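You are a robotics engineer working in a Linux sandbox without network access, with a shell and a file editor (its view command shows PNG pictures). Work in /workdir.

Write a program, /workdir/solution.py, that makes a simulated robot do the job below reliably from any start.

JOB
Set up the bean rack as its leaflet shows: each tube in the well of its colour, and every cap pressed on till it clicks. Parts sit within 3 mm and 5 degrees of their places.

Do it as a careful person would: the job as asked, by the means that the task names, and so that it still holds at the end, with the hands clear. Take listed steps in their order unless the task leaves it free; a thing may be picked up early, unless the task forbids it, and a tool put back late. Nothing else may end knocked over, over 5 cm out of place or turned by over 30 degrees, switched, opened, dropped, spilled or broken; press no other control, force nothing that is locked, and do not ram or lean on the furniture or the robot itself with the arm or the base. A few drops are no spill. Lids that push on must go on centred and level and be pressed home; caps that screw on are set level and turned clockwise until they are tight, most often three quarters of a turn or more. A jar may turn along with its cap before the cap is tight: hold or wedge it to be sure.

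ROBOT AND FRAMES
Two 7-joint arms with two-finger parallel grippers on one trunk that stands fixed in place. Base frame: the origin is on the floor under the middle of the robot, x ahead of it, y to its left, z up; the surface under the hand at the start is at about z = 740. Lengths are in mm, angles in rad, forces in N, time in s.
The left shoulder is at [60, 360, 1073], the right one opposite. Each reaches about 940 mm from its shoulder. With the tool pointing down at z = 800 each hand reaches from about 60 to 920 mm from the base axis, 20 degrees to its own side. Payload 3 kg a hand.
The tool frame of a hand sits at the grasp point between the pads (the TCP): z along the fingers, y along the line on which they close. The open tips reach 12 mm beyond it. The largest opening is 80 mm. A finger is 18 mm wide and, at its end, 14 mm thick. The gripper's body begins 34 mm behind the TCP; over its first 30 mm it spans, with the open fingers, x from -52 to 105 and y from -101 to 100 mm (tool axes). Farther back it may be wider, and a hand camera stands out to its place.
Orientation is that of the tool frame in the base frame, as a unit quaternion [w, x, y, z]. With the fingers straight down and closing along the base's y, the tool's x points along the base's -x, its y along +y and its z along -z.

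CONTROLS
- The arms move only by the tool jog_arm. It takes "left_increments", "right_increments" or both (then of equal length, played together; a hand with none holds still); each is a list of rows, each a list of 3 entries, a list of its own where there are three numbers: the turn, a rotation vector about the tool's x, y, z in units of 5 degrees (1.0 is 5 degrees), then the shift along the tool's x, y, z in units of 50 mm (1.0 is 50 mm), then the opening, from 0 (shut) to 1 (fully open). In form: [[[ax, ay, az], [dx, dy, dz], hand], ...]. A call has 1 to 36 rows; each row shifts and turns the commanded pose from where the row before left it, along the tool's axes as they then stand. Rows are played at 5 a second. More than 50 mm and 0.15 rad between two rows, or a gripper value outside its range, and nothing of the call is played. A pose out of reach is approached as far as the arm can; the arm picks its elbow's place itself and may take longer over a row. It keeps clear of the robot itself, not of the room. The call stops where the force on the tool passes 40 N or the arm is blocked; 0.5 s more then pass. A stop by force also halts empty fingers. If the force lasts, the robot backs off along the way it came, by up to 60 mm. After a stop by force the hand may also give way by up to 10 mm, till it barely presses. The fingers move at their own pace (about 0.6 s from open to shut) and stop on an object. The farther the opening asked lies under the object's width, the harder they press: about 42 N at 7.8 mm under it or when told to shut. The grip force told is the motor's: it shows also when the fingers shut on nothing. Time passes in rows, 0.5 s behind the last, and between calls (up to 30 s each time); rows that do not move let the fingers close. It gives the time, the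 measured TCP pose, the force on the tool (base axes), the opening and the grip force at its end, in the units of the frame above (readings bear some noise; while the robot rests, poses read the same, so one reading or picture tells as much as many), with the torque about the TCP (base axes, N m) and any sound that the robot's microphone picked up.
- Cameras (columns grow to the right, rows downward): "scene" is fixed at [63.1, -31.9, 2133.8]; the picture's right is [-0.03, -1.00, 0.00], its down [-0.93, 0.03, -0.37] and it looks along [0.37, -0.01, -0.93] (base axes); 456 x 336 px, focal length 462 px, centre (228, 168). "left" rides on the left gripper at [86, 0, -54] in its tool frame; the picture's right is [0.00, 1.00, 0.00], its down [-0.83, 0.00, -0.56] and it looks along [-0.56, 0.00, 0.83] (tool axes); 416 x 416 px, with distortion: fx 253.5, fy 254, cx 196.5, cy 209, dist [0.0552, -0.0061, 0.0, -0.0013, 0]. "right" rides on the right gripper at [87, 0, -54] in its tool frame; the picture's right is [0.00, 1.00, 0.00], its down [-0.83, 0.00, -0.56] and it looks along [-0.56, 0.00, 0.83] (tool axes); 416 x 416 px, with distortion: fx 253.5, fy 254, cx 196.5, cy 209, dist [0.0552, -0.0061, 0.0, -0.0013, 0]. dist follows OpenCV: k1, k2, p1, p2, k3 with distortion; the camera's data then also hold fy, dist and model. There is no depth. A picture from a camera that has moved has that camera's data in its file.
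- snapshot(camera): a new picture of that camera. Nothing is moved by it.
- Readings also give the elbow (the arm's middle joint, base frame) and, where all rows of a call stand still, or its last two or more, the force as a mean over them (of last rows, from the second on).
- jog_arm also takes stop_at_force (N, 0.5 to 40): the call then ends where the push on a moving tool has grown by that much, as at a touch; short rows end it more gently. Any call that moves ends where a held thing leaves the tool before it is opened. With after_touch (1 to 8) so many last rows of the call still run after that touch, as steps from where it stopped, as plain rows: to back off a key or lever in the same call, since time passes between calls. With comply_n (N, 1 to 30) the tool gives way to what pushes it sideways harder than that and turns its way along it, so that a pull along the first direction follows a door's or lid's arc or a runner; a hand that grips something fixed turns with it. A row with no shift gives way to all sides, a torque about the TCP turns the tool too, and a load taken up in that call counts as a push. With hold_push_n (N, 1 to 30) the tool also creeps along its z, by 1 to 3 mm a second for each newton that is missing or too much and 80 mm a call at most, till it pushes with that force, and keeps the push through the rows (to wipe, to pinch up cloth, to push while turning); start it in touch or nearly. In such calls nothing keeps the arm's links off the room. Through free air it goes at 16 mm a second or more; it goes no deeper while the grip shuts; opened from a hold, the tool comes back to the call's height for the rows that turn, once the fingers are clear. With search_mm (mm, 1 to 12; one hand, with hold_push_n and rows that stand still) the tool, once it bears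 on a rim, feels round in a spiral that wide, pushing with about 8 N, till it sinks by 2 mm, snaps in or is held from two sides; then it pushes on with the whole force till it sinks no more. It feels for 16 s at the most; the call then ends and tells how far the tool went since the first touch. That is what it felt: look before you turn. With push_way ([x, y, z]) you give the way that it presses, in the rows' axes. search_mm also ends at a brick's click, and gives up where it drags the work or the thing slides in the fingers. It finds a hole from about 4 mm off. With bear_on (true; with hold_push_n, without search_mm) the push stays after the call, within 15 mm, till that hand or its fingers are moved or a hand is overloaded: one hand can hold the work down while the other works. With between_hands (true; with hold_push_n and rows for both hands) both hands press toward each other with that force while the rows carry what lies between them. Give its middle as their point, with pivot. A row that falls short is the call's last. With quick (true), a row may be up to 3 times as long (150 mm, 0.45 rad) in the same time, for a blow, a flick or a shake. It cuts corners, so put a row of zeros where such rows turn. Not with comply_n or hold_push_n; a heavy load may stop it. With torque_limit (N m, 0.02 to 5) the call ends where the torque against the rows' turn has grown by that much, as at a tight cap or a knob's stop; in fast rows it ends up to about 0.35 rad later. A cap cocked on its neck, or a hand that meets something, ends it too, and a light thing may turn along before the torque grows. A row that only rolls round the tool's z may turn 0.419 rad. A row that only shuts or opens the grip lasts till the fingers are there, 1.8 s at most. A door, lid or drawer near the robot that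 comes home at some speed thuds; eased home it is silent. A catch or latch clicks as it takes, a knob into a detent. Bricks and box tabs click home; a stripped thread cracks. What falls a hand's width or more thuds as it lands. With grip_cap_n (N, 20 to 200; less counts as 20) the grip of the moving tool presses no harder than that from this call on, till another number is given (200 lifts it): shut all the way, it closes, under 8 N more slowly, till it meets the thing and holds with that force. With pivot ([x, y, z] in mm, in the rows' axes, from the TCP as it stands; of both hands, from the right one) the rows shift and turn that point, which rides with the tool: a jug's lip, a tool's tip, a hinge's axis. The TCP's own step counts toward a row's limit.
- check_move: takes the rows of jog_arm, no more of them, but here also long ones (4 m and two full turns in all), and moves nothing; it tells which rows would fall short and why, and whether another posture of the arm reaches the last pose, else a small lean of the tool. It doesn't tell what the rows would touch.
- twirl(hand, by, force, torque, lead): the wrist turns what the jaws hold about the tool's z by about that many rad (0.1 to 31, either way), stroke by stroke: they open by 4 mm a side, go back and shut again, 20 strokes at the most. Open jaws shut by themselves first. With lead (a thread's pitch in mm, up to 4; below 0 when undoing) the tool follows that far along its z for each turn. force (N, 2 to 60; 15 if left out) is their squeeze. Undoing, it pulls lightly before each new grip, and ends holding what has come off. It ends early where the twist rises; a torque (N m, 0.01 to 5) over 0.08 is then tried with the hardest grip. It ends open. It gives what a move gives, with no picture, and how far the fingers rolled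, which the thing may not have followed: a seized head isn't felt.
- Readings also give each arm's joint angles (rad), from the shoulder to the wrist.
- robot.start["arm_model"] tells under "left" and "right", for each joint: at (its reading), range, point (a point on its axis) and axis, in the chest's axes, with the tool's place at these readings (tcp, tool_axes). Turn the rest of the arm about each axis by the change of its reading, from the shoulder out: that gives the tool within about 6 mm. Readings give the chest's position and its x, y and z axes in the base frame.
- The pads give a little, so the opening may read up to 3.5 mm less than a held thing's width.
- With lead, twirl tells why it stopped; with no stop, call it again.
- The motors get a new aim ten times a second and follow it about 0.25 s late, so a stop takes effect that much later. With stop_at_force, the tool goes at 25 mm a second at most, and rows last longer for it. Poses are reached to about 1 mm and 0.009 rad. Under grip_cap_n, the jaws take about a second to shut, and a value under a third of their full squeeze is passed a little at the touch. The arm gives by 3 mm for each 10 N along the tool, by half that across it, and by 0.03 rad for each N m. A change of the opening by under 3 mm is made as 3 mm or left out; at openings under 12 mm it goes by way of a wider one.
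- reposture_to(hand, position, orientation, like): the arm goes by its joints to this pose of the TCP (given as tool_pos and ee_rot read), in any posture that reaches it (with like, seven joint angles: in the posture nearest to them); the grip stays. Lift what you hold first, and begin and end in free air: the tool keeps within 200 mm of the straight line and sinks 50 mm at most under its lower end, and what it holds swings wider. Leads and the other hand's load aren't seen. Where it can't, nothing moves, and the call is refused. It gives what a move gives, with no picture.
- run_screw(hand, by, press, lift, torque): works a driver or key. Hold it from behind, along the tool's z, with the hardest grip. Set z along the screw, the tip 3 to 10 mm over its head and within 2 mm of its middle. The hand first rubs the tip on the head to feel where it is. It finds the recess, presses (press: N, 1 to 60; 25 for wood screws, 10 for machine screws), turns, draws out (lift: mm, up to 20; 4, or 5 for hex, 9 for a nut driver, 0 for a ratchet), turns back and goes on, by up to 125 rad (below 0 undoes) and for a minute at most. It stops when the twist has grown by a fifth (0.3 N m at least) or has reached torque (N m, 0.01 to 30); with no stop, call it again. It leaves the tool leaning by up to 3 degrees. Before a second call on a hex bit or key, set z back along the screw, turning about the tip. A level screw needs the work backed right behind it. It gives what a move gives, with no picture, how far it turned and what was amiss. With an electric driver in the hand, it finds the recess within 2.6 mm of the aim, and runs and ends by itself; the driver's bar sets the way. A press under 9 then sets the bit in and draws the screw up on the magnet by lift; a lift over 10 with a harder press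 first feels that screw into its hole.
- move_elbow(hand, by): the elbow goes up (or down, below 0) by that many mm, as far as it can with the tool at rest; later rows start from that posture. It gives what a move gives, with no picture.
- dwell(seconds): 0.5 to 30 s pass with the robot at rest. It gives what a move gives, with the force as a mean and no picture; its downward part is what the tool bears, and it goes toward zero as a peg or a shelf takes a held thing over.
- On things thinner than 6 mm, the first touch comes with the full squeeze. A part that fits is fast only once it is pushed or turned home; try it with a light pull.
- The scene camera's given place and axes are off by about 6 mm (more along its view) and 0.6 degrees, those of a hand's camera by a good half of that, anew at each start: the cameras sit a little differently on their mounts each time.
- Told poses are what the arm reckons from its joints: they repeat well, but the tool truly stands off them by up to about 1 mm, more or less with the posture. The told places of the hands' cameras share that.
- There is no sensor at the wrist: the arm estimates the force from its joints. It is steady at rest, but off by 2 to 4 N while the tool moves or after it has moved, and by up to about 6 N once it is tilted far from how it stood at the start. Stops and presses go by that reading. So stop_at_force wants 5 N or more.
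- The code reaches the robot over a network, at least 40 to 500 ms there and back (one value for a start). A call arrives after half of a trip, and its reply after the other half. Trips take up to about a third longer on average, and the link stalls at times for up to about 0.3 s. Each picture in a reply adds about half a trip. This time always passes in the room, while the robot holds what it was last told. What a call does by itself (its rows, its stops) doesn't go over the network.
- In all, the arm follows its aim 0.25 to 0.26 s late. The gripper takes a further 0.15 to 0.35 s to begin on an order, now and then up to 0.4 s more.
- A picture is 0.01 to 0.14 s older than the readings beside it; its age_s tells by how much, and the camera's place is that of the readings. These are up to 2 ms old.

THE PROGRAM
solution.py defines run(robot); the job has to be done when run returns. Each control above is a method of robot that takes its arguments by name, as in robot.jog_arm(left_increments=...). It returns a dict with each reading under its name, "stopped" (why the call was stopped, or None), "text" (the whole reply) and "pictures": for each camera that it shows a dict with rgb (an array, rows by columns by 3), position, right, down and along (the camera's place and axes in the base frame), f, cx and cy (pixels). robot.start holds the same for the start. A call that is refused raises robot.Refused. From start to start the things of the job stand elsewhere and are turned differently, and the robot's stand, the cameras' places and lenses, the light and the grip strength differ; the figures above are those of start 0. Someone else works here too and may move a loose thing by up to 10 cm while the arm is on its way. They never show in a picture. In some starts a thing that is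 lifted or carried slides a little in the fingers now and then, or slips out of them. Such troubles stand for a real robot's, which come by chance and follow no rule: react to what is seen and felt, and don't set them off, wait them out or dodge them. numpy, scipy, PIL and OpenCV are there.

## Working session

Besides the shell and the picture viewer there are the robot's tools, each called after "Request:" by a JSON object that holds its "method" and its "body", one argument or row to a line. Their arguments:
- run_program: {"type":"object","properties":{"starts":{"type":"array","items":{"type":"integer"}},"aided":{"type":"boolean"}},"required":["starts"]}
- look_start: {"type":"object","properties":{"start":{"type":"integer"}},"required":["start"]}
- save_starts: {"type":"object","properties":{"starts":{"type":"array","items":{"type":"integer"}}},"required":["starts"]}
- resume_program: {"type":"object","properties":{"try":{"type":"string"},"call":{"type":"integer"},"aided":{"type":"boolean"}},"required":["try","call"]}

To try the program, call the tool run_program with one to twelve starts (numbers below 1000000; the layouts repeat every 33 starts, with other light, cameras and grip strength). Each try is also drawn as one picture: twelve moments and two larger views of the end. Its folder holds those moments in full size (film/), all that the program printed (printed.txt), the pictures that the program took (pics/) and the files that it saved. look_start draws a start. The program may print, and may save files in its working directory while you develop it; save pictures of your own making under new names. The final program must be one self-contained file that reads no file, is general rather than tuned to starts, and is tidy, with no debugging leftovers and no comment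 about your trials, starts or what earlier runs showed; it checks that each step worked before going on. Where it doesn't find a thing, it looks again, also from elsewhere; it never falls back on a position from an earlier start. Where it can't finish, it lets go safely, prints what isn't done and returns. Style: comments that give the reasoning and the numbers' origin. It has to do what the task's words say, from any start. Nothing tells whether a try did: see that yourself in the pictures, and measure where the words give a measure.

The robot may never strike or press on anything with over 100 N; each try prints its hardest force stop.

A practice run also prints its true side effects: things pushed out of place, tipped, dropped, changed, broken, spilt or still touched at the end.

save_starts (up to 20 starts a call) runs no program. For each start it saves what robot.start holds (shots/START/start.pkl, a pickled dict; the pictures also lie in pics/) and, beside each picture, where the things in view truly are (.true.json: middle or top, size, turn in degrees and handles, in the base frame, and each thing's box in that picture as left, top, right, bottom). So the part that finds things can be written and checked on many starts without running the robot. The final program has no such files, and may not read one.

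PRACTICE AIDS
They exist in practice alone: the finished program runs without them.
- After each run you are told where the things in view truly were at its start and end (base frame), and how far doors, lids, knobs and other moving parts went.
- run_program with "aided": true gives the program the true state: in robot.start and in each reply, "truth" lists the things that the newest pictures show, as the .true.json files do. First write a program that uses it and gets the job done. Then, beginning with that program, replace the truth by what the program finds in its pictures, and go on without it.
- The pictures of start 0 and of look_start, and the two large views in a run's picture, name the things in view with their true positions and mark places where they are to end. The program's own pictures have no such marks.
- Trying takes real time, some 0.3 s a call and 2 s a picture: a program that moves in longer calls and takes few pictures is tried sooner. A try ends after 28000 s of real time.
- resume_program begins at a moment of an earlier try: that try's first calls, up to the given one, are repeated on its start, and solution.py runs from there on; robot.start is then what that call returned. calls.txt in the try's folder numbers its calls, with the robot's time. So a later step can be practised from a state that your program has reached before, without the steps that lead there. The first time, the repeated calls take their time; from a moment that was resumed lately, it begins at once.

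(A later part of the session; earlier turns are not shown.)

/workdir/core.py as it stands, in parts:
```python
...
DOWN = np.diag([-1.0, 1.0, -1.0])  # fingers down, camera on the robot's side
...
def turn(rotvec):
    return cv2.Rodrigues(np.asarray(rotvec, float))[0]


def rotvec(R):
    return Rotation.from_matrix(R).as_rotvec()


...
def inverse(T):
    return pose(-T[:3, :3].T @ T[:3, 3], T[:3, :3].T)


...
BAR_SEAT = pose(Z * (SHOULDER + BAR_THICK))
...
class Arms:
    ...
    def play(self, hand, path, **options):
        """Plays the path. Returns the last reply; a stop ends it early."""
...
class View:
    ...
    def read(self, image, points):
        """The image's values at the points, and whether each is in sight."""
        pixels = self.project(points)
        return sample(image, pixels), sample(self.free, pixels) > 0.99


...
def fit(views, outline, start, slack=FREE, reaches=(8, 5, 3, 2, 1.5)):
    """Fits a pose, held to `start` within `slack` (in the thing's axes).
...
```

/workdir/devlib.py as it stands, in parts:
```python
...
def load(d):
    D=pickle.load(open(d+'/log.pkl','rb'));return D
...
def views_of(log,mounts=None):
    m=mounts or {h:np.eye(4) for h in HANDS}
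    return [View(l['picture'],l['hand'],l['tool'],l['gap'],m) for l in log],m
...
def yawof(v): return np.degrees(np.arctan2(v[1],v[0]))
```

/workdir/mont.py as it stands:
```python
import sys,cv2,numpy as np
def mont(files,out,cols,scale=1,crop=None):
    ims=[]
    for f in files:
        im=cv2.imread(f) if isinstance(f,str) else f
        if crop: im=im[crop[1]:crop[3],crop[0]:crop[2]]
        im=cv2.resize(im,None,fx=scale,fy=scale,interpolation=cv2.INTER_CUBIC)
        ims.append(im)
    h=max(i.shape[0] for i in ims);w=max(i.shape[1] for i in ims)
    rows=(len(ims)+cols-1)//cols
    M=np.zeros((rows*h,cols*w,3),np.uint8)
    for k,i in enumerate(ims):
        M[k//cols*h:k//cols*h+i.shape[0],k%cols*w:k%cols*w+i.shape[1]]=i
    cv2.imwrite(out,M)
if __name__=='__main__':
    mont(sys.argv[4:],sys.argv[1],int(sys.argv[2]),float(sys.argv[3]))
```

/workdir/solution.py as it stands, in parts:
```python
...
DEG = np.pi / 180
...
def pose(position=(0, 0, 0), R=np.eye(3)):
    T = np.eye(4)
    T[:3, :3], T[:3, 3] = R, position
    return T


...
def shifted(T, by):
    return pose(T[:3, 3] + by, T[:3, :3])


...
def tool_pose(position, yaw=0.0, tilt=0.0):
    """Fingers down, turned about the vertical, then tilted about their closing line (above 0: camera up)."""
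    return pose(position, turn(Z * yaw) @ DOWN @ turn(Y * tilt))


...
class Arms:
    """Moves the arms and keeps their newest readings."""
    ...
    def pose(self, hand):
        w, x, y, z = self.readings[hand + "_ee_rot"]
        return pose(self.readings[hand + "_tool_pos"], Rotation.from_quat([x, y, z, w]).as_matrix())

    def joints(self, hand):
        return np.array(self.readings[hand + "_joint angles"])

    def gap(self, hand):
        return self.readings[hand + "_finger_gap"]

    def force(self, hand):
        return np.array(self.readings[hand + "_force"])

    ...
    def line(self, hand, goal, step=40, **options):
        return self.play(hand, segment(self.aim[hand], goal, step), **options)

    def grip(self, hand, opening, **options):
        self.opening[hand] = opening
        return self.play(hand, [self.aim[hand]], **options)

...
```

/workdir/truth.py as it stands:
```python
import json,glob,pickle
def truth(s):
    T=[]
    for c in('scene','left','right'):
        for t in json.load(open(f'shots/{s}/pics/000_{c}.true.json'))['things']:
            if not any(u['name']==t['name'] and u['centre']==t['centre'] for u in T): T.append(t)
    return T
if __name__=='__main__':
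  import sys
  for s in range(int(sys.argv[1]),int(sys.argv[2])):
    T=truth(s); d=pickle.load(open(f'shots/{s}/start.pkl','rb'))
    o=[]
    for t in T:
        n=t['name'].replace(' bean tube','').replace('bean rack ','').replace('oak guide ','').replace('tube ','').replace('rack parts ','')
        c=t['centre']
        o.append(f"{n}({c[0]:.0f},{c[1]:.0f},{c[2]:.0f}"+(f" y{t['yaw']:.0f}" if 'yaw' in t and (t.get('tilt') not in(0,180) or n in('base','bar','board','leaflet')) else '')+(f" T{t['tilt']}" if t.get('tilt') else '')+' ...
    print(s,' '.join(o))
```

View /workdir/start0/pics/000_scene.png

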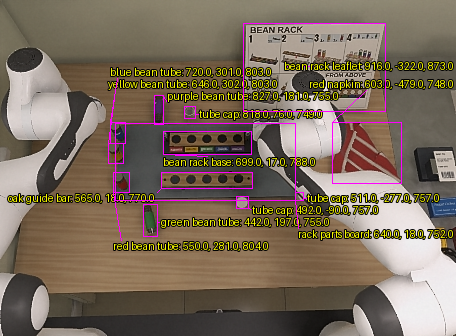

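```bash
cd /workdir && python3 truth.py 0 33
```

```text
0 base(699,17,788 y-91) bar(565,18,770 y-91) red(550,281,804) yellow(646,302,803) green(442,197,755 y-77 T90) blue(720,301,803) purple(827,181,755 y-90 T90) cap(818,76,749 T180) cap(682,-238,765) cap(492,-90,757 y-121 T31) cap(675,-169,765) cap(511,-277,757 y74 T34) board(640,18,752 y-91) red napkin(603,-479,748) leaflet(916,-322,873 y-90)
1 base(699,9,788 y115) bar(565,0,770 y-90) red(479,132,788) yellow(750,194,803) green(522,219,804) blue(755,279,803) purple(441,-36,755 y-56 T90) cap(698,-184,765) cap(685,-255,765) cap(497,-197,758 y-82 T37) cap(603,-277,765) cap(543,-263,765) board(640,0,752 y-90) red napkin(603,-479,748)
2 base(752,4,787 y177 T1) bar(565,0,770 y-90) red(465,199,788) yellow(827,82,755 y-98 T90) green(489,257,788) blue(751,250,803) purple(698,122,803) cap(664,-279,765) cap(532,-266,765) cap(497,-23,758 y82 T35) cap(586,-186,765) cap(660,-81,765) board(640,0,752 y-90) leaflet(892,-293,873 y-89) red napkin(603,-479,748)
3 base(778,148,788 y-81) bar(615,100,770 y-90) red(661,294,804) yellow(672,102,804) green(523,237,788) blue(800,358,803) purple(699,453,755 y180 T90) cap(743,-146,765) cap(582,-155,765) cap(496,17,749 T180) cap(660,-115,765) cap(593,-82,765) board(690,100,752 y-90)
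4 base(749,-7,788 y-90) bar(615,-8,770 y-90) red(637,314,788) yellow(806,189,803) green(575,252,804) blue(796,247,803) purple(689,182,803) cap(548,-144,758 y-117 T37) cap(585,-237,765) cap(869,45,749 T180) cap(657,-286,765) cap(681,-203,765) board(690,-8,752 y-90) red napkin(653,-479,748) leaflet(944,-299,873 y-92)
5 base(784,27,785 y0 T5) bar(567,-53,770 y-88) red(445,97,755 y94 T90) yellow(681,142,803) green(548,229,804) blue(636,208,803) purple(640,-121,804) cap(688,-391,749 T180) cap(723,-178,765) cap(711,-60,765) cap(552,-310,765) cap(456,-253,749 T180) board(642,-50,752 y-88) red napkin(603,-529,748)
6 base(699,-50,788 y-90) bar(565,-50,770 y-90) red(464,33,788) yellow(836,162,755 y89 T90) green(540,199,804) blue(713,209,803) purple(645,183,803) cap(568,-296,765) cap(497,-171,758 y172 T36) cap(499,-27,758 y-99 T40) cap(627,-177,765) cap(732,-320,765) board(640,-50,752 y-90) leaflet(899,-245,873 y-86) red napkin(603,-529,748)
7 base(699,50,788 y-90) bar(565,50,770 y-90) red(559,237,804) yellow(745,282,803) green(482,243,788) blue(726,232,803) purple(672,265,803) cap(528,-171,765) cap(637,-206,765) cap(732,-288,749 T180) cap(513,-244,757 y44 T35) cap(497,23,758 y18 T35) red napkin(603,-429,748) board(640,50,752 y-90) leaflet(888,-206,873 y-89)
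8 base(775,-12,786 y9 T6) bar(565,-64,770 y-89) red(564,158,804) yellow(673,117,803) green(547,266,788) blue(722,80,803) purple(752,195,803) cap(553,-354,765) cap(691,-316,765) cap(735,-176,765) cap(618,-352,765) cap(659,-209,765) board(640,-63,752 y-89) leaflet(913,-333,873 y-91)
9 base(699,50,788 y-90) bar(565,50,770 y-90) red(592,402,755 y180 T90) yellow(835,282,755 y-89 T90) green(520,269,804) blue(700,286,803) purple(628,204,804) cap(529,-254,757 y132 T33) cap(729,-221,765) cap(663,-188,765) cap(632,-252,758 y140 T37) cap(547,-147,765) leaflet(904,-239,873 y-92) red napkin(603,-429,748) board(640,50,752 y-90)
10 base(830,94,788 y100) bar(665,100,770 y-90) red(717,307,804) yellow(836,346,803) green(630,347,804) blue(739,463,755 y177 T90) purple(720,53,804) cap(793,-149,765) cap(714,-86,765) cap(729,-160,765) cap(657,-204,758 y48 T35) cap(625,-123,765) board(740,100,752 y-90) red napkin(703,-379,748)
11 base(708,0,788 y-94) bar(572,-16,770 y-91) red(557,224,804) yellow(772,189,803) green(464,118,788) blue(655,232,803) purple(625,-81,804) cap(730,-207,765) cap(458,-205,749 T180) cap(638,-254,765) cap(717,-271,765) cap(544,-291,765) red napkin(603,-529,748) board(647,-16,752 y-91) leaflet(909,-287,873 y-90)
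12 base(799,50,788 y-90) bar(665,50,770 y-90) red(562,165,788) yellow(668,409,755 y177 T90) green(630,364,788) blue(854,270,803) purple(861,403,755 y-5 T90) cap(800,-161,765) cap(598,-8,758 y159 T37) cap(725,-116,765) cap(763,-287,749 T180) cap(656,-256,757 y-64 T30) board(740,50,752 y-90)
13 base(772,20,787 y-6 T1) bar(571,-47,770 y-90) red(567,210,804) yellow(688,-79,803) green(473,63,788) blue(831,277,755 y125 T90) purple(678,239,803) cap(525,-318,765) cap(736,-333,765) cap(503,-155,758 y-119 T38) cap(711,-273,765) cap(581,-256,765) board(646,-48,752 y-90) leaflet(917,-353,873 y-90) red napkin(603,-529,748)
14 base(749,2,788 y-89) bar(615,0,770 y-89) red(673,213,804) yellow(888,199,755 y-92 T90) green(485,176,755 y-92 T90) blue(871,277,755 y-91 T90) purple(770,210,803) cap(715,-273,765) cap(548,-99,758 y-138 T36) cap(758,-179,765) cap(569,-275,765 y115 T2) cap(568,-183,765) board(690,1,752 y-89) leaflet(943,-268,873 y-90) red napkin(653,-479,748)
15 base(758,173,788 y-89 T4) bar(565,100,770 y-90) red(443,169,755 y91 T90) yellow(726,450,755 y5 T90) green(621,253,804) blue(626,125,804) purple(434,105,755 y-91 T90) cap(506,-189,757 y89 T33) cap(678,-125,765) cap(465,-33,749 T180) cap(561,-170,765) cap(616,-83,765) board(640,100,752 y-90) red napkin(603,-379,748)
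16 base(735,1,788 y93) bar(565,-50,770 y-90) red(541,268,788) yellow(441,-31,755 y-92 T90) green(477,62,788) blue(629,48,804) purple(831,216,755 y-84 T90) cap(497,-102,758 y-68 T36) cap(517,-345,758 y58 T37) cap(623,-240,765) cap(711,-309,765) cap(527,-241,765) board(640,-50,752 y-90) red napkin(603,-529,748) leaflet(909,-275,873 y-92)
17 base(791,-37,788 y98) bar(615,-50,770 y-90) red(512,91,788) yellow(498,-73,755 y89 T90) green(666,255,788) blue(784,305,755 y-1 T90) purple(723,214,803) cap(775,-240,765) cap(548,-146,758 y81 T37) cap(618,-238,765) cap(701,-229,765) cap(583,-308,765) red napkin(653,-529,748) board(690,-50,752 y-90)
18 base(733,40,788 y-88) bar(565,50,770 y-90) red(494,320,788) yellow(736,322,803) green(461,260,788) blue(644,161,803) purple(716,266,803) cap(497,-217,758 y19 T35) cap(637,-226,765) cap(620,-104,765) cap(498,-51,758 y-93 T38) cap(652,103,765) board(640,50,752 y-90) red napkin(603,-429,748)
19 base(699,100,788 y-90) bar(565,100,770 y-90) red(524,310,804) yellow(762,371,803) green(589,410,788) blue(655,276,803) purple(840,261,755 y87 T90) cap(498,-77,758 y92 T37) cap(455,-154,749 T180) cap(713,-101,765) cap(736,-189,765) cap(637,-80,765) leaflet(895,-175,873 y-87) board(640,100,752 y-90) red napkin(603,-379,748)
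20 base(718,50,788 y-86) bar(565,0,770 y-90) red(521,350,755 y1 T90) yellow(752,224,803) green(430,171,755 y-87 T90) blue(836,285,755 y-89 T90) purple(673,353,755 y178 T90) cap(690,-262,765) cap(629,-179,765) cap(578,-348,750 y-143 T178) cap(621,-43,765) cap(457,-269,749 T180) leaflet(895,-241,873 y-89) red napkin(603,-479,748) board(640,0,752 y-90)
21 base(722,39,788 y96) bar(564,21,770 y-89) red(441,186,755 y-92 T90) yellow(753,219,803) green(490,73,788) blue(655,282,803) purple(760,274,803) cap(608,-217,765) cap(732,-280,758 y-155 T35) cap(624,-111,765) cap(495,20,758 y-82 T35) cap(534,-202,765) leaflet(898,-330,873 y-92) board(639,22,752 y-89) red napkin(603,-479,748)
22 base(801,89,788 y-89) bar(667,87,770 y-89) red(547,312,755 y99 T90) yellow(827,358,803) green(722,203,804) blue(735,449,755 y-176 T90) purple(746,284,803) cap(713,-105,765) cap(755,-193,765) cap(835,-175,765) cap(631,-115,765) cap(720,117,765) red napkin(703,-379,748) board(742,88,752 y-89)
23 base(688,14,788 y-91) bar(554,17,770 y-91) red(483,151,788) yellow(750,213,803) green(537,228,804) blue(755,298,803) purple(699,248,803) cap(709,-177,765) cap(672,-290,757 y-108 T35) cap(657,-185,765) cap(535,-287,757 y-130 T35) cap(571,-175,765) leaflet(891,-270,873 y-93) board(629,15,752 y-91) red napkin(603,-479,748)
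24 base(699,50,788 y-90) bar(565,50,770 y-90) red(523,256,804) yellow(758,268,803) green(624,112,804) blue(643,320,803) purple(825,148,755 y-92 T90) cap(657,-138,765) cap(644,-220,765) cap(738,-197,765) cap(529,-137,765) cap(503,-235,757 y148 T34) red napkin(603,-429,748) leaflet(910,-245,873 y-89) board(640,50,752 y-90)
25 base(747,-16,788 y-89) bar(613,-18,770 y-89) red(534,236,788) yellow(874,73,755 y-90 T90) green(658,213,804) blue(833,19,788) purple(707,262,803) cap(776,-206,765) cap(781,-284,765) cap(662,-197,765) cap(545,-83,757 y-152 T34) cap(673,-128,765) board(688,-17,752 y-89)
26 base(699,50,788 y-90) bar(565,50,770 y-90) red(616,241,804) yellow(734,271,803) green(516,389,755 y-169 T90) blue(751,330,803) purple(688,410,755 y-13 T90) cap(703,-286,749 T180) cap(626,-302,749 T180) cap(783,117,758 y-3 T36) cap(542,-220,765) cap(663,-145,765) board(640,50,752 y-90)
27 base(801,2,788 y-88) bar(667,-1,770 y-88) red(562,78,755 y91 T90) yellow(845,213,803) green(618,179,804) blue(798,347,755 y-178 T90) purple(790,188,803) cap(566,-61,749 T180) cap(836,-247,765) cap(709,-278,765) cap(594,-311,749 T180) cap(604,-205,758 y144 T36) red napkin(703,-479,748) board(742,1,752 y-88)
28 base(699,50,788 y-90) bar(565,50,770 y-90) red(596,398,755 y-6 T90) yellow(833,57,755 y91 T90) green(522,254,804) blue(732,399,755 y178 T90) purple(743,261,803) cap(725,-140,765) cap(497,-143,758 y-138 T36) cap(543,-253,758 y167 T35) cap(464,-41,749 T180) cap(604,-230,765) red napkin(603,-429,748) leaflet(889,-267,873 y-89) board(640,50,752 y-90)
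29 base(699,50,788 y-90) bar(565,50,770 y-90) red(461,114,788) yellow(688,271,803) green(459,234,788) blue(623,78,804) purple(845,281,755 y-90 T90) cap(785,128,757 y80 T33) cap(526,-173,765) cap(498,-4,758 y44 T37) cap(507,-234,758 y72 T38) cap(497,-100,758 y21 T35) leaflet(899,-182,873 y-89) red napkin(603,-429,748) board(640,50,752 y-90)
30 base(812,46,787 y2 T1) bar(628,-24,770 y-90) red(511,63,755 y-90 T90) yellow(818,242,803) green(616,207,804) blue(777,170,803) purple(687,-51,804) cap(775,-205,765) cap(700,-289,765) cap(627,-246,765) cap(560,2,758 y39 T37) cap(690,-110,765) board(703,-24,752 y-90) red napkin(653,-479,748) leaflet(951,-295,873 y-89)
31 base(708,-63,788 y-89) bar(574,-66,770 y-89) red(445,45,755 y-88 T90) yellow(716,141,803) green(455,199,755 y93 T90) blue(841,104,755 y94 T90) purple(830,14,755 y-91 T90) cap(581,-243,765) cap(642,-243,765) cap(507,-184,757 y146 T32) cap(510,-259,757 y-63 T34) cap(699,-327,765) board(649,-65,752 y-89)
32 base(701,-56,788 y-90) bar(567,-57,770 y-90) red(575,298,755 y1 T90) yellow(761,160,803) green(442,196,755 y90 T90) blue(754,232,803) purple(646,297,755 y-180 T90) cap(729,-246,765) cap(715,-304,765) cap(625,-213,765) cap(522,-302,765) cap(527,-242,765) board(642,-57,752 y-90) leaflet(893,-305,873 y-90)
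```

```bash
cd /workdir && ls v pics data runs/005_start7 runs/006_start5 | head -120; cat shots/0/pics/000_scene.true.json | head -60
```

```text
data:

pics:

runs/005_start7:
calls.txt
film
film.png
log.pkl
pics
printed.txt
solution.py

runs/006_start5:
calls.txt
film
film.png
log.pkl
pics
printed.txt
solution.py

v:
a.png
b.png
{"time_s": 0.0, "things": [{"name": "bean rack base", "centre": [699.0, 17.0, 788.0], "size": [286.0, 80.0, 65.0], "yaw": -91.0, "tilt": 0, "foot_top_z": [756.0, 821.0], "box": [163, 131, 251, 154]}, {"name": "oak guide bar", "centre": [565.0, 18.0, 770.0], "size": [286.0, 46.0, 10.0], "yaw": -91.0, "tilt": 0, "foot_top_z": [765.0, 775.0], "box": [161, 172, 252, 188]}, {"name": "red bean tube", "centre": [550.0, 281.0, 804.0], "size": [30.0, 30.0, 95.0], "yaw": -173.0, "tilt": 0, "foot_top_z": [756.0, 851.0], "box": [113, 172, 129, 192]}, {"name": "yellow bean tube", "centre": [646.0, 302.0, 803.0], "size": [30.0, 30.0, 95.0], "yaw": 22.0, "tilt": 0, "foot_top_z": [756.0, 851.0], "box": [108, 143, 123, 163]}, {"name": "green bean tube", "centre": [442.0, 197.0, 755.0], "size": [30.0, 30.0, 95.0], "yaw": -77.0, "tilt": 90, "foot_top_z": [737.0, 772.0], "box": [143, 204, 157, 236]}, {"name": "blue bean tube", "centre": [720.0, 301.0, 803.0], "size": [30.0, 30.0, 95.0], "yaw": -91.0, "tilt": 0, "foot_top_z": [756.0, 851.0], "box": [110, 122, 125, 143]}, {"name": "purple bean tube", "centre": [827.0, 181.0, 755.0], "size": [30.0, 30.0, 95.0], "yaw": -90.0, "tilt": 90, "foot_top_z": [737.0, 772.0], "box": [154, 95, 163, 124]}, {"name": "tube cap", "centre": [818.0, 76.0, 749.0], "size": [36.0, 36.0, 18.0], "yaw": 168.0, "tilt": 180, "foot_top_z": [740.0, 758.0], "box": [184, 106, 195, 118]}, {"name": "tube cap", "centre": [682.0, -238.0, 765.0],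 "size": [36.0, 36.0, 18.0], "yaw": 89.0, "tilt": 0, "foot_top_z": [756.0, 774.0]}, {"name": "tube cap", "centre": [492.0, -90.0, 757.0], "size": [36.0, 36.0, 18.0], "yaw": -121.0, "tilt": 31, "foot_top_z": [736.0, 777.0], "box": [236, 196, 248, 208]}, {"name": "tube cap", "centre": [675.0, -169.0, 765.0], "size": [36.0, 36.0, 18.0], "yaw": 81.0, "tilt": 0, "foot_top_z": [756.0, 774.0]}, {"name": "tube cap", "centre": [511.0, -277.0, 757.0], "size": [36.0, 36.0, 18.0], "yaw": 74.0, "tilt": 34, "foot_top_z": [738.0, 777.0], "box": [295, 192, 303, 200]}, {"name": "rack parts board", "centre": [640.0, 18.0, 752.0], "size": [580.0, 260.0, 25.0], "yaw": -91.0, "tilt": 0, "foot_top_z": [740.0, 765.0], "box": [115, 123, 295, 200]}, {"name": "red napkin", "centre": [603.0, -479.0, 748.0], "corners": [[501.0, -380.0, 754.0], [550.0, -596.0, 772.0], [766.0, -496.0, 746.0], [748.0, -415.0, 753.0]], "top_z": 783.0, "own_corners": [[572.0, -352.0, 741.0], [641.0, -534.0, 754.0], [619.0, -432.0, 755.0], [730.0, -485.0, 749.0]], "lies_open": 0.36, "box": [332, 122, 401, 183]}, {"name": "bean rack leaflet", "centre": [916.0, -322.0, 873.0], "size": [420.0, 193.0, 265.0], "yaw": -90.0, "tilt": 0, "foot_top_z": [740.0, 1005.0], "box": [243, 23, 385, 111]}]}
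```

```bash
cd /workdir && cat > dev_common.py <<'EOF'

import pickle,time,atexit
np.set_printoptions(suppress=True,precision=1,linewidth=200)
LOG=[]
def snap(robot,a,h,tag=''):
    p=robot.snapshot(camera=h)
    LOG.append(dict(hand=h,picture=p['pictures'][h],tool=a.pose(h),gap=a.gap(h),q=a.joints(h),tag=tag,truth=p.get('truth')))
    pickle.dump(dict(log=LOG,start=robot.start),open('log.pkl','wb'))
    return p.get('truth')
def say(a,h,r,tag):
    t=r['text'];snd=[l for l in t.split('\n') if 'ound' in l or 'click' in l or 'sank' in l or 'search' in l]
    print(tag,'pos',a.pose(h)[:3,3],'F',a.force(h),'gap',a.gap(h),a.readings[h+'_finger_force'],'stop',r['stopped'],snd)
def tr(truth,name): return [t for t in truth if t['name'].startswith(name)]
EOF
cat > dev_e1.py <<'EOF'
def run(robot):
    a=Arms(robot);h='left'
    a.line('right',tool_pose((450,-400,1050)))
    a.line(h,tool_pose((380,100,900)))
    for g in (0,50):
        a.grip(h,g)
        a.line(h,tool_pose((380,100,765)))
        r=a.line(h,tool_pose((380,100,740)),step=1,stop_at_force=6);say(a,h,r,'touch')
        print(r['text']);print({k:v for k,v in r.items() if k not in('text','truth')})
        r=robot.dwell(seconds=0.5);a.readings.update(r);say(a,h,r,'dwell')
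        a.line(h,tool_pose((380,100,800)))
    a.grip(h,66)
    a.line(h,tool_pose((380,100,950)))
    a.line(h,tool_pose((705,17,950),89*DEG))
    a.line(h,tool_pose((705,17,850),89*DEG));snap(robot,a,h)
    a.line(h,tool_pose((705,17,790),89*DEG));snap(robot,a,h)
    r=a.line(h,tool_pose((705,17,770),89*DEG),step=1,stop_at_force=6);say(a,h,r,'touch plate')
    a.line(h,shifted(a.aim[h],Z*1.5))
    r=a.grip(h,0);say(a,h,r,'grip');snap(robot,a,h)
    r=robot.dwell(seconds=0.5);a.readings.update(r);say(a,h,r,'dwell')
    r=a.line(h,shifted(a.aim[h],Z*40),step=10);say(a,h,r,'lift');print(tr(snap(robot,a,h),'bean rack base'))
    r=robot.dwell(seconds=0.5);a.readings.update(r);say(a,h,r,'dwell')
    r=a.line(h,tool_pose((380,0,830),90*DEG),step=25);say(a,h,r,'carry');print(tr(snap(robot,a,h),'bean rack base'))
    a.line(h,tool_pose((380,0,775),90*DEG),step=15)
    r=a.line(h,tool_pose((380,0,755),90*DEG),step=1,stop_at_force=8);say(a,h,r,'set')
    r=a.grip(h,66)
    a.line(h,tool_pose((380,0,900),90*DEG));print(tr(snap(robot,a,h),'bean rack base'))
    a.line(h,tool_pose((565,18,900),89*DEG));snap(robot,a,h)
    a.line(h,tool_pose((565,18,771),89*DEG),step=20)
    r=a.grip(h,0);say(a,h,r,'grip');snap(robot,a,h)
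    r=a.line(h,shifted(a.aim[h],Z*50),step=10);say(a,h,r,'lift');print(tr(snap(robot,a,h),'oak'))
    r=a.line(h,tool_pose((380,0,820),90*DEG),step=25);say(a,h,r,'carry');print(tr(snap(robot,a,h),'oak'))
EOF
cat > build.sh <<'EOF'
#!/bin/bash
# usage: build.sh [dev files...]
cd /workdir; cat src/*.py "$@" > solution.py; python3 -c "import ast;ast.parse(open('solution.py').read())"
EOF
chmod +x build.sh; ./build.sh dev_common.py dev_e1.py
```

```text
(no output)
```

Request:
{"method": "run_program", "body": {
  "starts": [0],
  "aided": true
}}

```text
start 0: the program ran to its end; ended at 65 s after 43 calls; force stops 0; side effects: br bar is still touched; picture: runs/008_start0/film.png
truly, at the start (base frame, mm): bean rack base middle [699.0, 17.0, 788.0], turned -91.0 degrees; oak guide bar middle [565.0, 18.0, 770.0], turned -91.0 degrees; red bean tube middle [550.0, 281.0, 804.0], turned -173.0 degrees; yellow bean tube middle [646.0, 302.0, 803.0], turned 22.0 degrees; green bean tube middle [442.0, 197.0, 755.0], turned -77.0 degrees; blue bean tube middle [720.0, 301.0, 803.0], turned -91.0 degrees; purple bean tube middle [827.0, 181.0, 755.0], turned -90.0 degrees; tube cap middle [818.0, 76.0, 749.0], turned 168.0 degrees; tube cap middle [682.0, -238.0, 765.0], turned 89.0 degrees; tube cap middle [492.0, -90.0, 757.0], turned -121.0 degrees; tube cap middle [675.0, -169.0, 765.0], turned 81.0 degrees; tube cap middle [511.0, -277.0, 757.0], turned 74.0 degrees; rack parts board middle [640.0, 18.0, 752.0], turned -91.0 degrees; red napkin middle [603.0, -479.0, 748.0], its own corners [[572.0, -352.0, 741.0], [641.0, -534.0, 754.0], [619.0, -432.0, 755.0], [730.0, -485.0, 749.0]], 36% lying open; bean rack leaflet middle [916.0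, -322.0, 873.0], turned -90.0 degrees
truly, at the end (base frame, mm): bean rack base middle [374.0, -1.0, 772.0], turned -90.0 degrees; oak guide bar middle [379.0, 0.0, 818.0], turned -90.0 degrees; red bean tube middle [550.0, 281.0, 804.0], turned -173.0 degrees; yellow bean tube middle [646.0, 302.0, 804.0], turned 22.0 degrees; green bean tube middle [442.0, 197.0, 755.0], turned -77.0 degrees; blue bean tube middle [720.0, 301.0, 804.0], turned -91.0 degrees; purple bean tube middle [827.0, 181.0, 755.0], turned -90.0 degrees; tube cap middle [818.0, 76.0, 749.0], turned 168.0 degrees; tube cap middle [682.0, -238.0, 765.0], turned 89.0 degrees; tube cap middle [492.0, -90.0, 757.0], turned -121.0 degrees; tube cap middle [675.0, -169.0, 765.0], turned 81.0 degrees; tube cap middle [511.0, -277.0, 757.0], turned 74.0 degrees; rack parts board middle [640.0, 18.0, 752.0], turned -91.0 degrees; red napkin middle [603.0, -479.0, 748.0], its own corners [[572.0, -352.0, 741.0], [641.0, -534.0, 754.0], [619.0, -432.0, 755.0], [730.0, -485.0, 749.0]], 36% lying open; almond cookie box middle [335.0, -670.0, 759.0], turned -3.0 degrees; shipping label middle [575.0, -725.0, 815.0], turned -90.0 degrees
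0.0, 1.0, 0.0], 'right_force': [0.6, -0.4, -0.3], 'right_wrist_torque': [0.03, 0.07, -0.1], 'right_finger_gap': 80.0, 'right_finger_force': 0.1, 'right_joint angles': [0.033, -0.457, -0.131, 2.588, -0.068, 1.007, -0.049], 'right_elbow': [-6.0, -372.9, 1393.0], "left joints allow a turn about the tool's z of": [5.236, -2.269], 'chest position': [-0.0, -0.2, 1073.1], 'chest axes': [[1.0, 0.0, 0.0], [0.0, 1.0, 0.0], [0.0, 0.0, 1.0]], 'stopped in row 15 (left hand)': "the force on the tool changed by as much as was asked; the commanded pose now lies on the row's line, as far along as the tool got", 'pictures': {}}
dwell pos [380.  100.  752.3] F [ 0.3 -0.4  0.9] gap 49.6 0.0 stop None []
touch plate pos [705.5  18.5 780. ] F [ 2.6  0.8 -0.8] gap 65.8 0.1 stop stopped in row 14 (left hand): the force on the tool changed by as much as was asked; the commanded pose now lies on the row's line, as far along as the tool got []
grip pos [705.4  18.6 781.7] F [ 1.6  1.1 -1.5] gap 45.8 42.0 stop None []
dwell pos [705.3  18.6 781.7] F [ 0.   1.6 -2.1] gap 45.8 42.2 stop None []
lift pos [705.2  17.9 822.4] F [ -0.5   0.5 -17.6] gap 45.8 41.6 stop None []
[{'name': 'bean rack base', 'centre': [699.0, 17.0, 829.0], 'size': [286.0, 80.0, 65.0], 'yaw': -91.0, 'tilt': 0, 'foot_top_z': [796.0, 862.0]}]
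dwell pos [705.1  18.1 822.1] F [ -0.5   0.4 -17.7] gap 45.8 41.5 stop None []
carry pos [380.1  -0.4 830.1] F [ -1.4   0.3 -17.4] gap 45.8 41.4 stop None []
[{'name': 'bean rack base', 'centre': [374.0, -1.0, 837.0], 'size': [286.0, 80.0, 65.0], 'yaw': -90.0, 'tilt': 0, 'foot_top_z': [804.0, 870.0]}]
set pos [380.7  -0.1 765.8] F [  0.8   1.3 -19.4] gap 45.8 42.1 stop stopped in row 14 (left hand): the force on the tool changed by as much as was asked; the commanded pose now lies on the row's line, as far along as the tool got []
[{'name': 'bean rack base', 'centre': [374.0, -1.0, 772.0], 'size': [286.0, 80.0, 65.0], 'yaw': -90.0, 'tilt': 0, 'foot_top_z': [740.0, 805.0]}]
grip pos [564.3  18.  772.1] F [ 0.7 -0.3  0.2] gap 45.5 42.9 stop None []
lift pos [564.   17.9 820.6] F [ 0.5 -0.1 -2.9] gap 45.5 41.7 stop None []
[{'name': 'oak guide bar', 'centre': [563.0, 18.0, 819.0], 'size': [286.0, 46.0, 10.0], 'yaw': -91.0, 'tilt': 0, 'foot_top_z': [813.0, 824.0]}]
carry pos [379.4  -0.7 819.9] F [ 0.9 -0.8 -1.6] gap 45.5 41.7 stop None []
[{'name': 'oak guide bar', 'centre': [379.0, 0.0, 818.0], 'size': [286.0, 46.0, 10.0], 'yaw': -90.0, 'tilt': 0, 'foot_top_z': [813.0, 823.0]}]
```

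```bash
cd /workdir && head -c 3500 runs/008_start0/printed.txt; tail -5 runs/008_start0/calls.txt | cut -c1-200
```

```text
touch pos [379.5  99.8 752.2] F [-0.1 -0.9 -0.1] gap 0.0 31.4 stop stopped in row 16 (left hand): the force on the tool changed by as much as was asked; the commanded pose now lies on the row's line, as far along as the tool got []
clock: 11.4
left_tool_pos: [379.5, 99.8, 752.2]
left_ee_rot: [0.0, 0.001, 1.0, -0.002]
left_force: [-0.1, -0.9, -0.1]
left_wrist_torque: [0.03, -0.18, 0.12]
left_finger_gap: 0.0
left_finger_force: 31.4
left_joint angles: [0.469, 0.41, 0.127, 2.615, -0.398, 0.126, 0.977]
left_elbow: [235.1, 260.0, 1329.9]
right_tool_pos: [450.2, -400.2, 1050.4]
right_ee_rot: [0.0, 0.0, 1.0, 0.0]
right_force: [2.9, 1.0, -0.8]
right_wrist_torque: [0.0, 0.27, -0.04]
right_finger_gap: 80.0
right_finger_force: 0.0
right_joint angles: [0.033, -0.457, -0.131, 2.588, -0.068, 1.007, -0.049]
right_elbow: [-6.0, -372.9, 1393.0]
left joints allow a turn about the tool's z of: [5.236, -2.269]
chest position: [-0.0, -0.2, 1073.1]
chest axes: [[1.0, 0.0, 0.0], [0.0, 1.0, 0.0], [0.0, 0.0, 1.0]]
stopped in row 16 (left hand): the force on the tool changed by as much as was asked; the commanded pose now lies on the row's line, as far along as the tool got
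{'stopped': "stopped in row 16 (left hand): the force on the tool changed by as much as was asked; the commanded pose now lies on the row's line, as far along as the tool got", 'clock': 11.4, 'left_tool_pos': [379.5, 99.8, 752.2], 'left_ee_rot': [0.0, 0.001, 1.0, -0.002], 'left_force': [-0.1, -0.9, -0.1], 'left_wrist_torque': [0.03, -0.18, 0.12], 'left_finger_gap': 0.0, 'left_finger_force': 31.4, 'left_joint angles': [0.469, 0.41, 0.127, 2.615, -0.398, 0.126, 0.977], 'left_elbow': [235.1, 260.0, 1329.9], 'right_tool_pos': [450.2, -400.2, 1050.4], 'right_ee_rot': [0.0, 0.0, 1.0, 0.0], 'right_force': [2.9, 1.0, -0.8], 'right_wrist_torque': [0.0, 0.27, -0.04], 'right_finger_gap': 80.0, 'right_finger_force': 0.0, 'right_joint angles': [0.033, -0.457, -0.131, 2.588, -0.068, 1.007, -0.049], 'right_elbow': [-6.0, -372.9, 1393.0], "left joints allow a turn about the tool's z of": [5.236, -2.269], 'chest position': [-0.0, -0.2, 1073.1], 'chest axes': [[1.0, 0.0, 0.0], [0.0, 1.0, 0.0], [0.0, 0.0, 1.0]], 'stopped in row 16 (left hand)': "the force on the tool changed by as much as was asked; the commanded pose now lies on the row's line, as far along as the tool got", 'pictures': {}}
dwell pos [379.6  99.8 752.2] F [ 0.1 -1.1 -1. ] gap 0.0 32.5 stop None []
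touch pos [380.  100.  752.3] F [ 0.3 -0.2  1.2] gap 49.6 0.1 stop stopped in row 15 (left hand): the force on the tool changed by as much as was asked; the commanded pose now lies on the row's line, as far along as the tool got []
clock: 19.1
left_tool_pos: [380.0, 100.0, 752.3]
left_ee_rot: [0.001, 0.001, 1.0, 0.003]
left_force: [0.3, -0.2, 1.2]
left_wrist_torque: [-0.05, 0.19, 0.2]
left_finger_gap: 49.6
left_finger_force: 0.1
left_joint angles: [0.473, 0.41, 0.124, 2.611, -0.41, 0.136, 0.991]
left_elbow: [234.2, 259.0, 1329.9]
right_tool_pos: [450.2, -400.2, 1050.4]
right_ee_rot: [0.0, 0.0, 1.0, 0.0]
right_force: [0.6, -0.4, -0.3]
right_wrist_torque: [0.03, 0.07, -0.1]
right_finger_gap: 80.0
right_finger_force: 0.1
right_joint angles: [0.033, -0.457, -0.131, 2.588, -0.068, 1.007, -0.049]
right_elbow: [-6.0, -372.9, 1393.0]
left joints allow a turn about the tool's z of: [5.236, -2.269]
chest position: [-0.0, -0.2, 1073.1]
chest axes: [[1.0, 0.0, 0.0], [0.0, 1.0, 0.0], [0.0, 0.0, 1.0]]
stopped in row 15 (left hand): the force on the tool changed by 39 60.3 s snapshot
40 62.7 s jog_arm
41 62.8 s snapshot
42 65.1 s jog_arm
43 65.2 s snapshot
```

View /workdir/runs/008_start0/film.png

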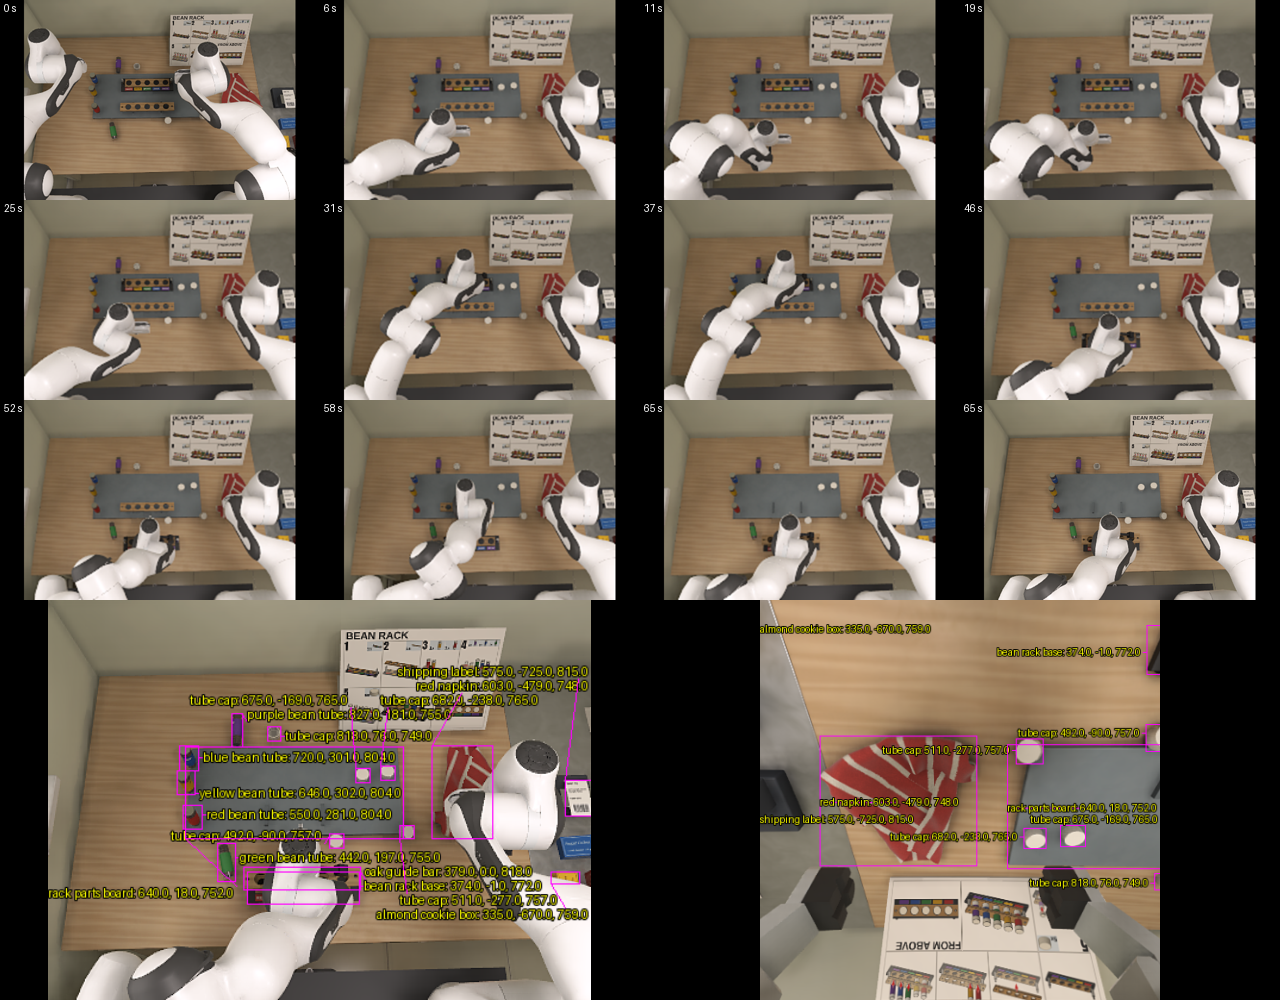

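```bash
cd /workdir && ls runs/008_start0/pics | grep png; python3 mont.py v/a.png 4 0.9 $(ls runs/008_start0/pics/*left.png)
```

```text
000_left.png
000_right.png
000_scene.png
021_left.png
024_left.png
029_left.png
032_left.png
036_left.png
042_left.png
044_left.png
048_left.png
050_left.png
053_left.png
```

View /workdir/v/a.png

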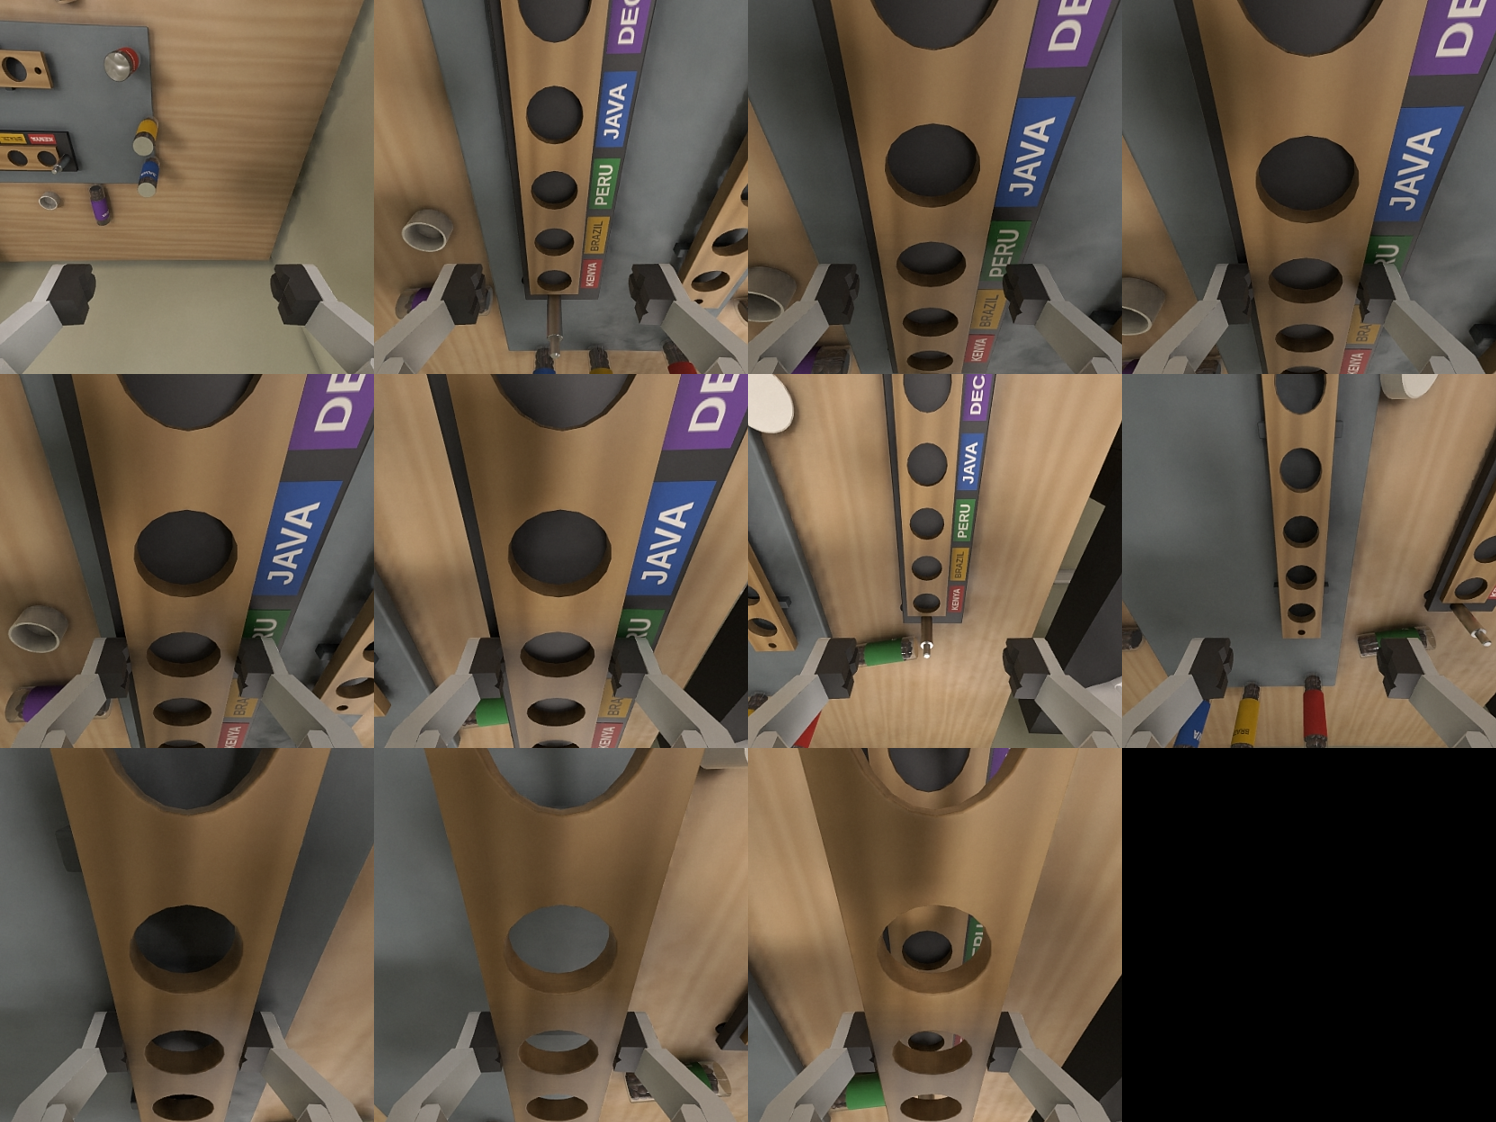

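```bash
cd /workdir && cat > t3.py <<'EOF'
from devlib import *
D=load('runs/008_start0');V,m=views_of(D['log'])
print(np.array(D['start']['arm_model']['left']['range']).round(2).tolist())
def show(n,v,T,sh,c):
    L=inverse(v.tool)@T
    print(n,'world',T[:3,3].round(2).tolist(),round(yawof(T[:,0]),2),'in tool',L[:3,3].round(2).tolist(),(rotvec(L[:3,:3]@DOWN)/DEG).round(2).tolist(),round(sh,2),c)
for k in (0,1,2,3,4,5):
    v=V[k]
    g=pose((705,17,775),turn(-91*DEG*Z)) if k<3 else v.tool@pose((0,0,6),DOWN@turn(Z*np.pi)) if k<5 else pose((380,0,759),turn(-90*DEG*Z))
    if k in(3,4): g=v.tool@inverse(V[2].tool)@pose((705,17,775),turn(-91*DEG*Z))
    show('base%d'%k,v,*fit([v],base_outline,g,reaches=(12,8,5,3,2,1)))
for k in (6,7,8,9):
    v=V[k]
    g=pose((565,18,775),turn(-91*DEG*Z))
    if k>7: g=v.tool@inverse(V[7].tool)@g
    show('bar%d'%k,v,*fit([v],bar_outline,g,reaches=(12,8,5,3,2,1)))
EOF
python3 t3.py
```

```text
[[-2.86, 2.86], [-1.73, 1.73], [-2.86, 2.86], [0.1, 3.04], [-2.86, 2.86], [-0.58, 3.12], [-3.65, 2.08]]
base0 world [702.97, 19.82, 775.1] -90.43 in tool [-1.01, 2.43, 75.0] [0.13, 1.6, 179.78] 0.92 199
base1 world [703.02, 20.16, 775.27] -90.4 in tool [-1.81, 2.16, 14.12] [-0.15, 1.22, 179.59] 0.88 182
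base2 world [702.69, 20.18, 775.37] -90.41 in tool [-1.58, 2.72, 6.32] [0.03, 1.39, 179.75] 0.9 146
base3 world [702.83, 19.61, 816.08] -90.63 in tool [-1.69, 2.39, 6.32] [0.27, 1.17, 179.82] 0.87 145
base4 world [378.65, 1.32, 823.82] -90.03 in tool [-1.74, 1.45, 6.27] [0.14, 0.87, 179.95] 0.86 146
base5 world [379.08, 1.16, 759.75] -90.05 in tool [-2.46, 1.12, 139.85] [-0.54, -2.37, -179.93] 0.93 203
bar6 world [563.36, 20.75, 774.59] -90.39 in tool [-3.35, 1.22, 126.32] [0.26, 0.15, 179.5] 0.99 136
bar7 world [561.52, 21.05, 775.23] -90.47 in tool [-3.02, 2.83, -3.12] [0.28, 0.15, 179.58] 0.91 81
bar8 world [561.56, 21.17, 823.83] -90.45 in tool [-3.24, 2.49, -3.22] [0.15, 0.59, 179.56] 0.62 81
bar9 world [377.12, 2.76, 823.18] -89.5 in tool [-3.48, 2.27, -3.27] [0.02, 0.58, 179.67] 0.73 81
```

```bash
cd /workdir && cat >> dev_common.py <<'EOF'
def settle(a,h,goal,n=3,show=False):
    a.line(h,goal,step=20)
    for i in range(n):
        e=inverse(a.pose(h))@goal
        if show: print('  err',e[:3,3].round(2).tolist(),(rotvec(e[:3,:3])/DEG).round(2).tolist())
        if np.linalg.norm(e[:2,3])<0.25 and abs(rotvec(e[:3,:3])[2])<0.1*DEG: break
        a.play(h,[a.aim[h]@e])
EOF
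cat > dev_e2.py <<'EOF'
def run(robot):
    a=Arms(robot);h='left';a.opening[h]=0
    base=pose((379.2,1.5,759),turn(-90.05*DEG*Z))
    held=pose((-3.48,2.27,-3.27),turn(np.array([0,0,179.67])*DEG)@DOWN)
    seat=base@BAR_SEAT@inverse(held)
    print(seat)
    for off in ((0,0),(1,0),(0,1),(2,0),(0,-2),(3,0)):
        g=shifted(seat,(off[0],off[1],18))
        settle(a,h,g,show=off==(0,0))
        r=a.line(h,shifted(a.aim[h],-Z*20),step=1.5,stop_at_force=8);say(a,h,r,'down %s'%(off,))
        print('   rel',(a.pose(h)[:3,3]-seat[:3,3]))
        if off==(0,0): snap(robot,a,h)
        a.line(h,shifted(a.aim[h],Z*(seat[2,3]+20-a.aim[h][2,3])),step=5)
    settle(a,h,shifted(seat,(2,1.5,15)))
    r=a.play(h,[a.aim[h]]*3,hold_push_n=10,search_mm=4);say(a,h,r,'search');print(r['text'][-500:]);print('   rel',(a.pose(h)[:3,3]-seat[:3,3]))
    print(tr(snap(robot,a,h),'oak'))
    a.grip(h,66)
    a.line(h,shifted(a.aim[h],Z*100));print(snap(robot,a,h)[:2])
EOF
./build.sh dev_common.py dev_e2.py
```

```text
(no output)
```

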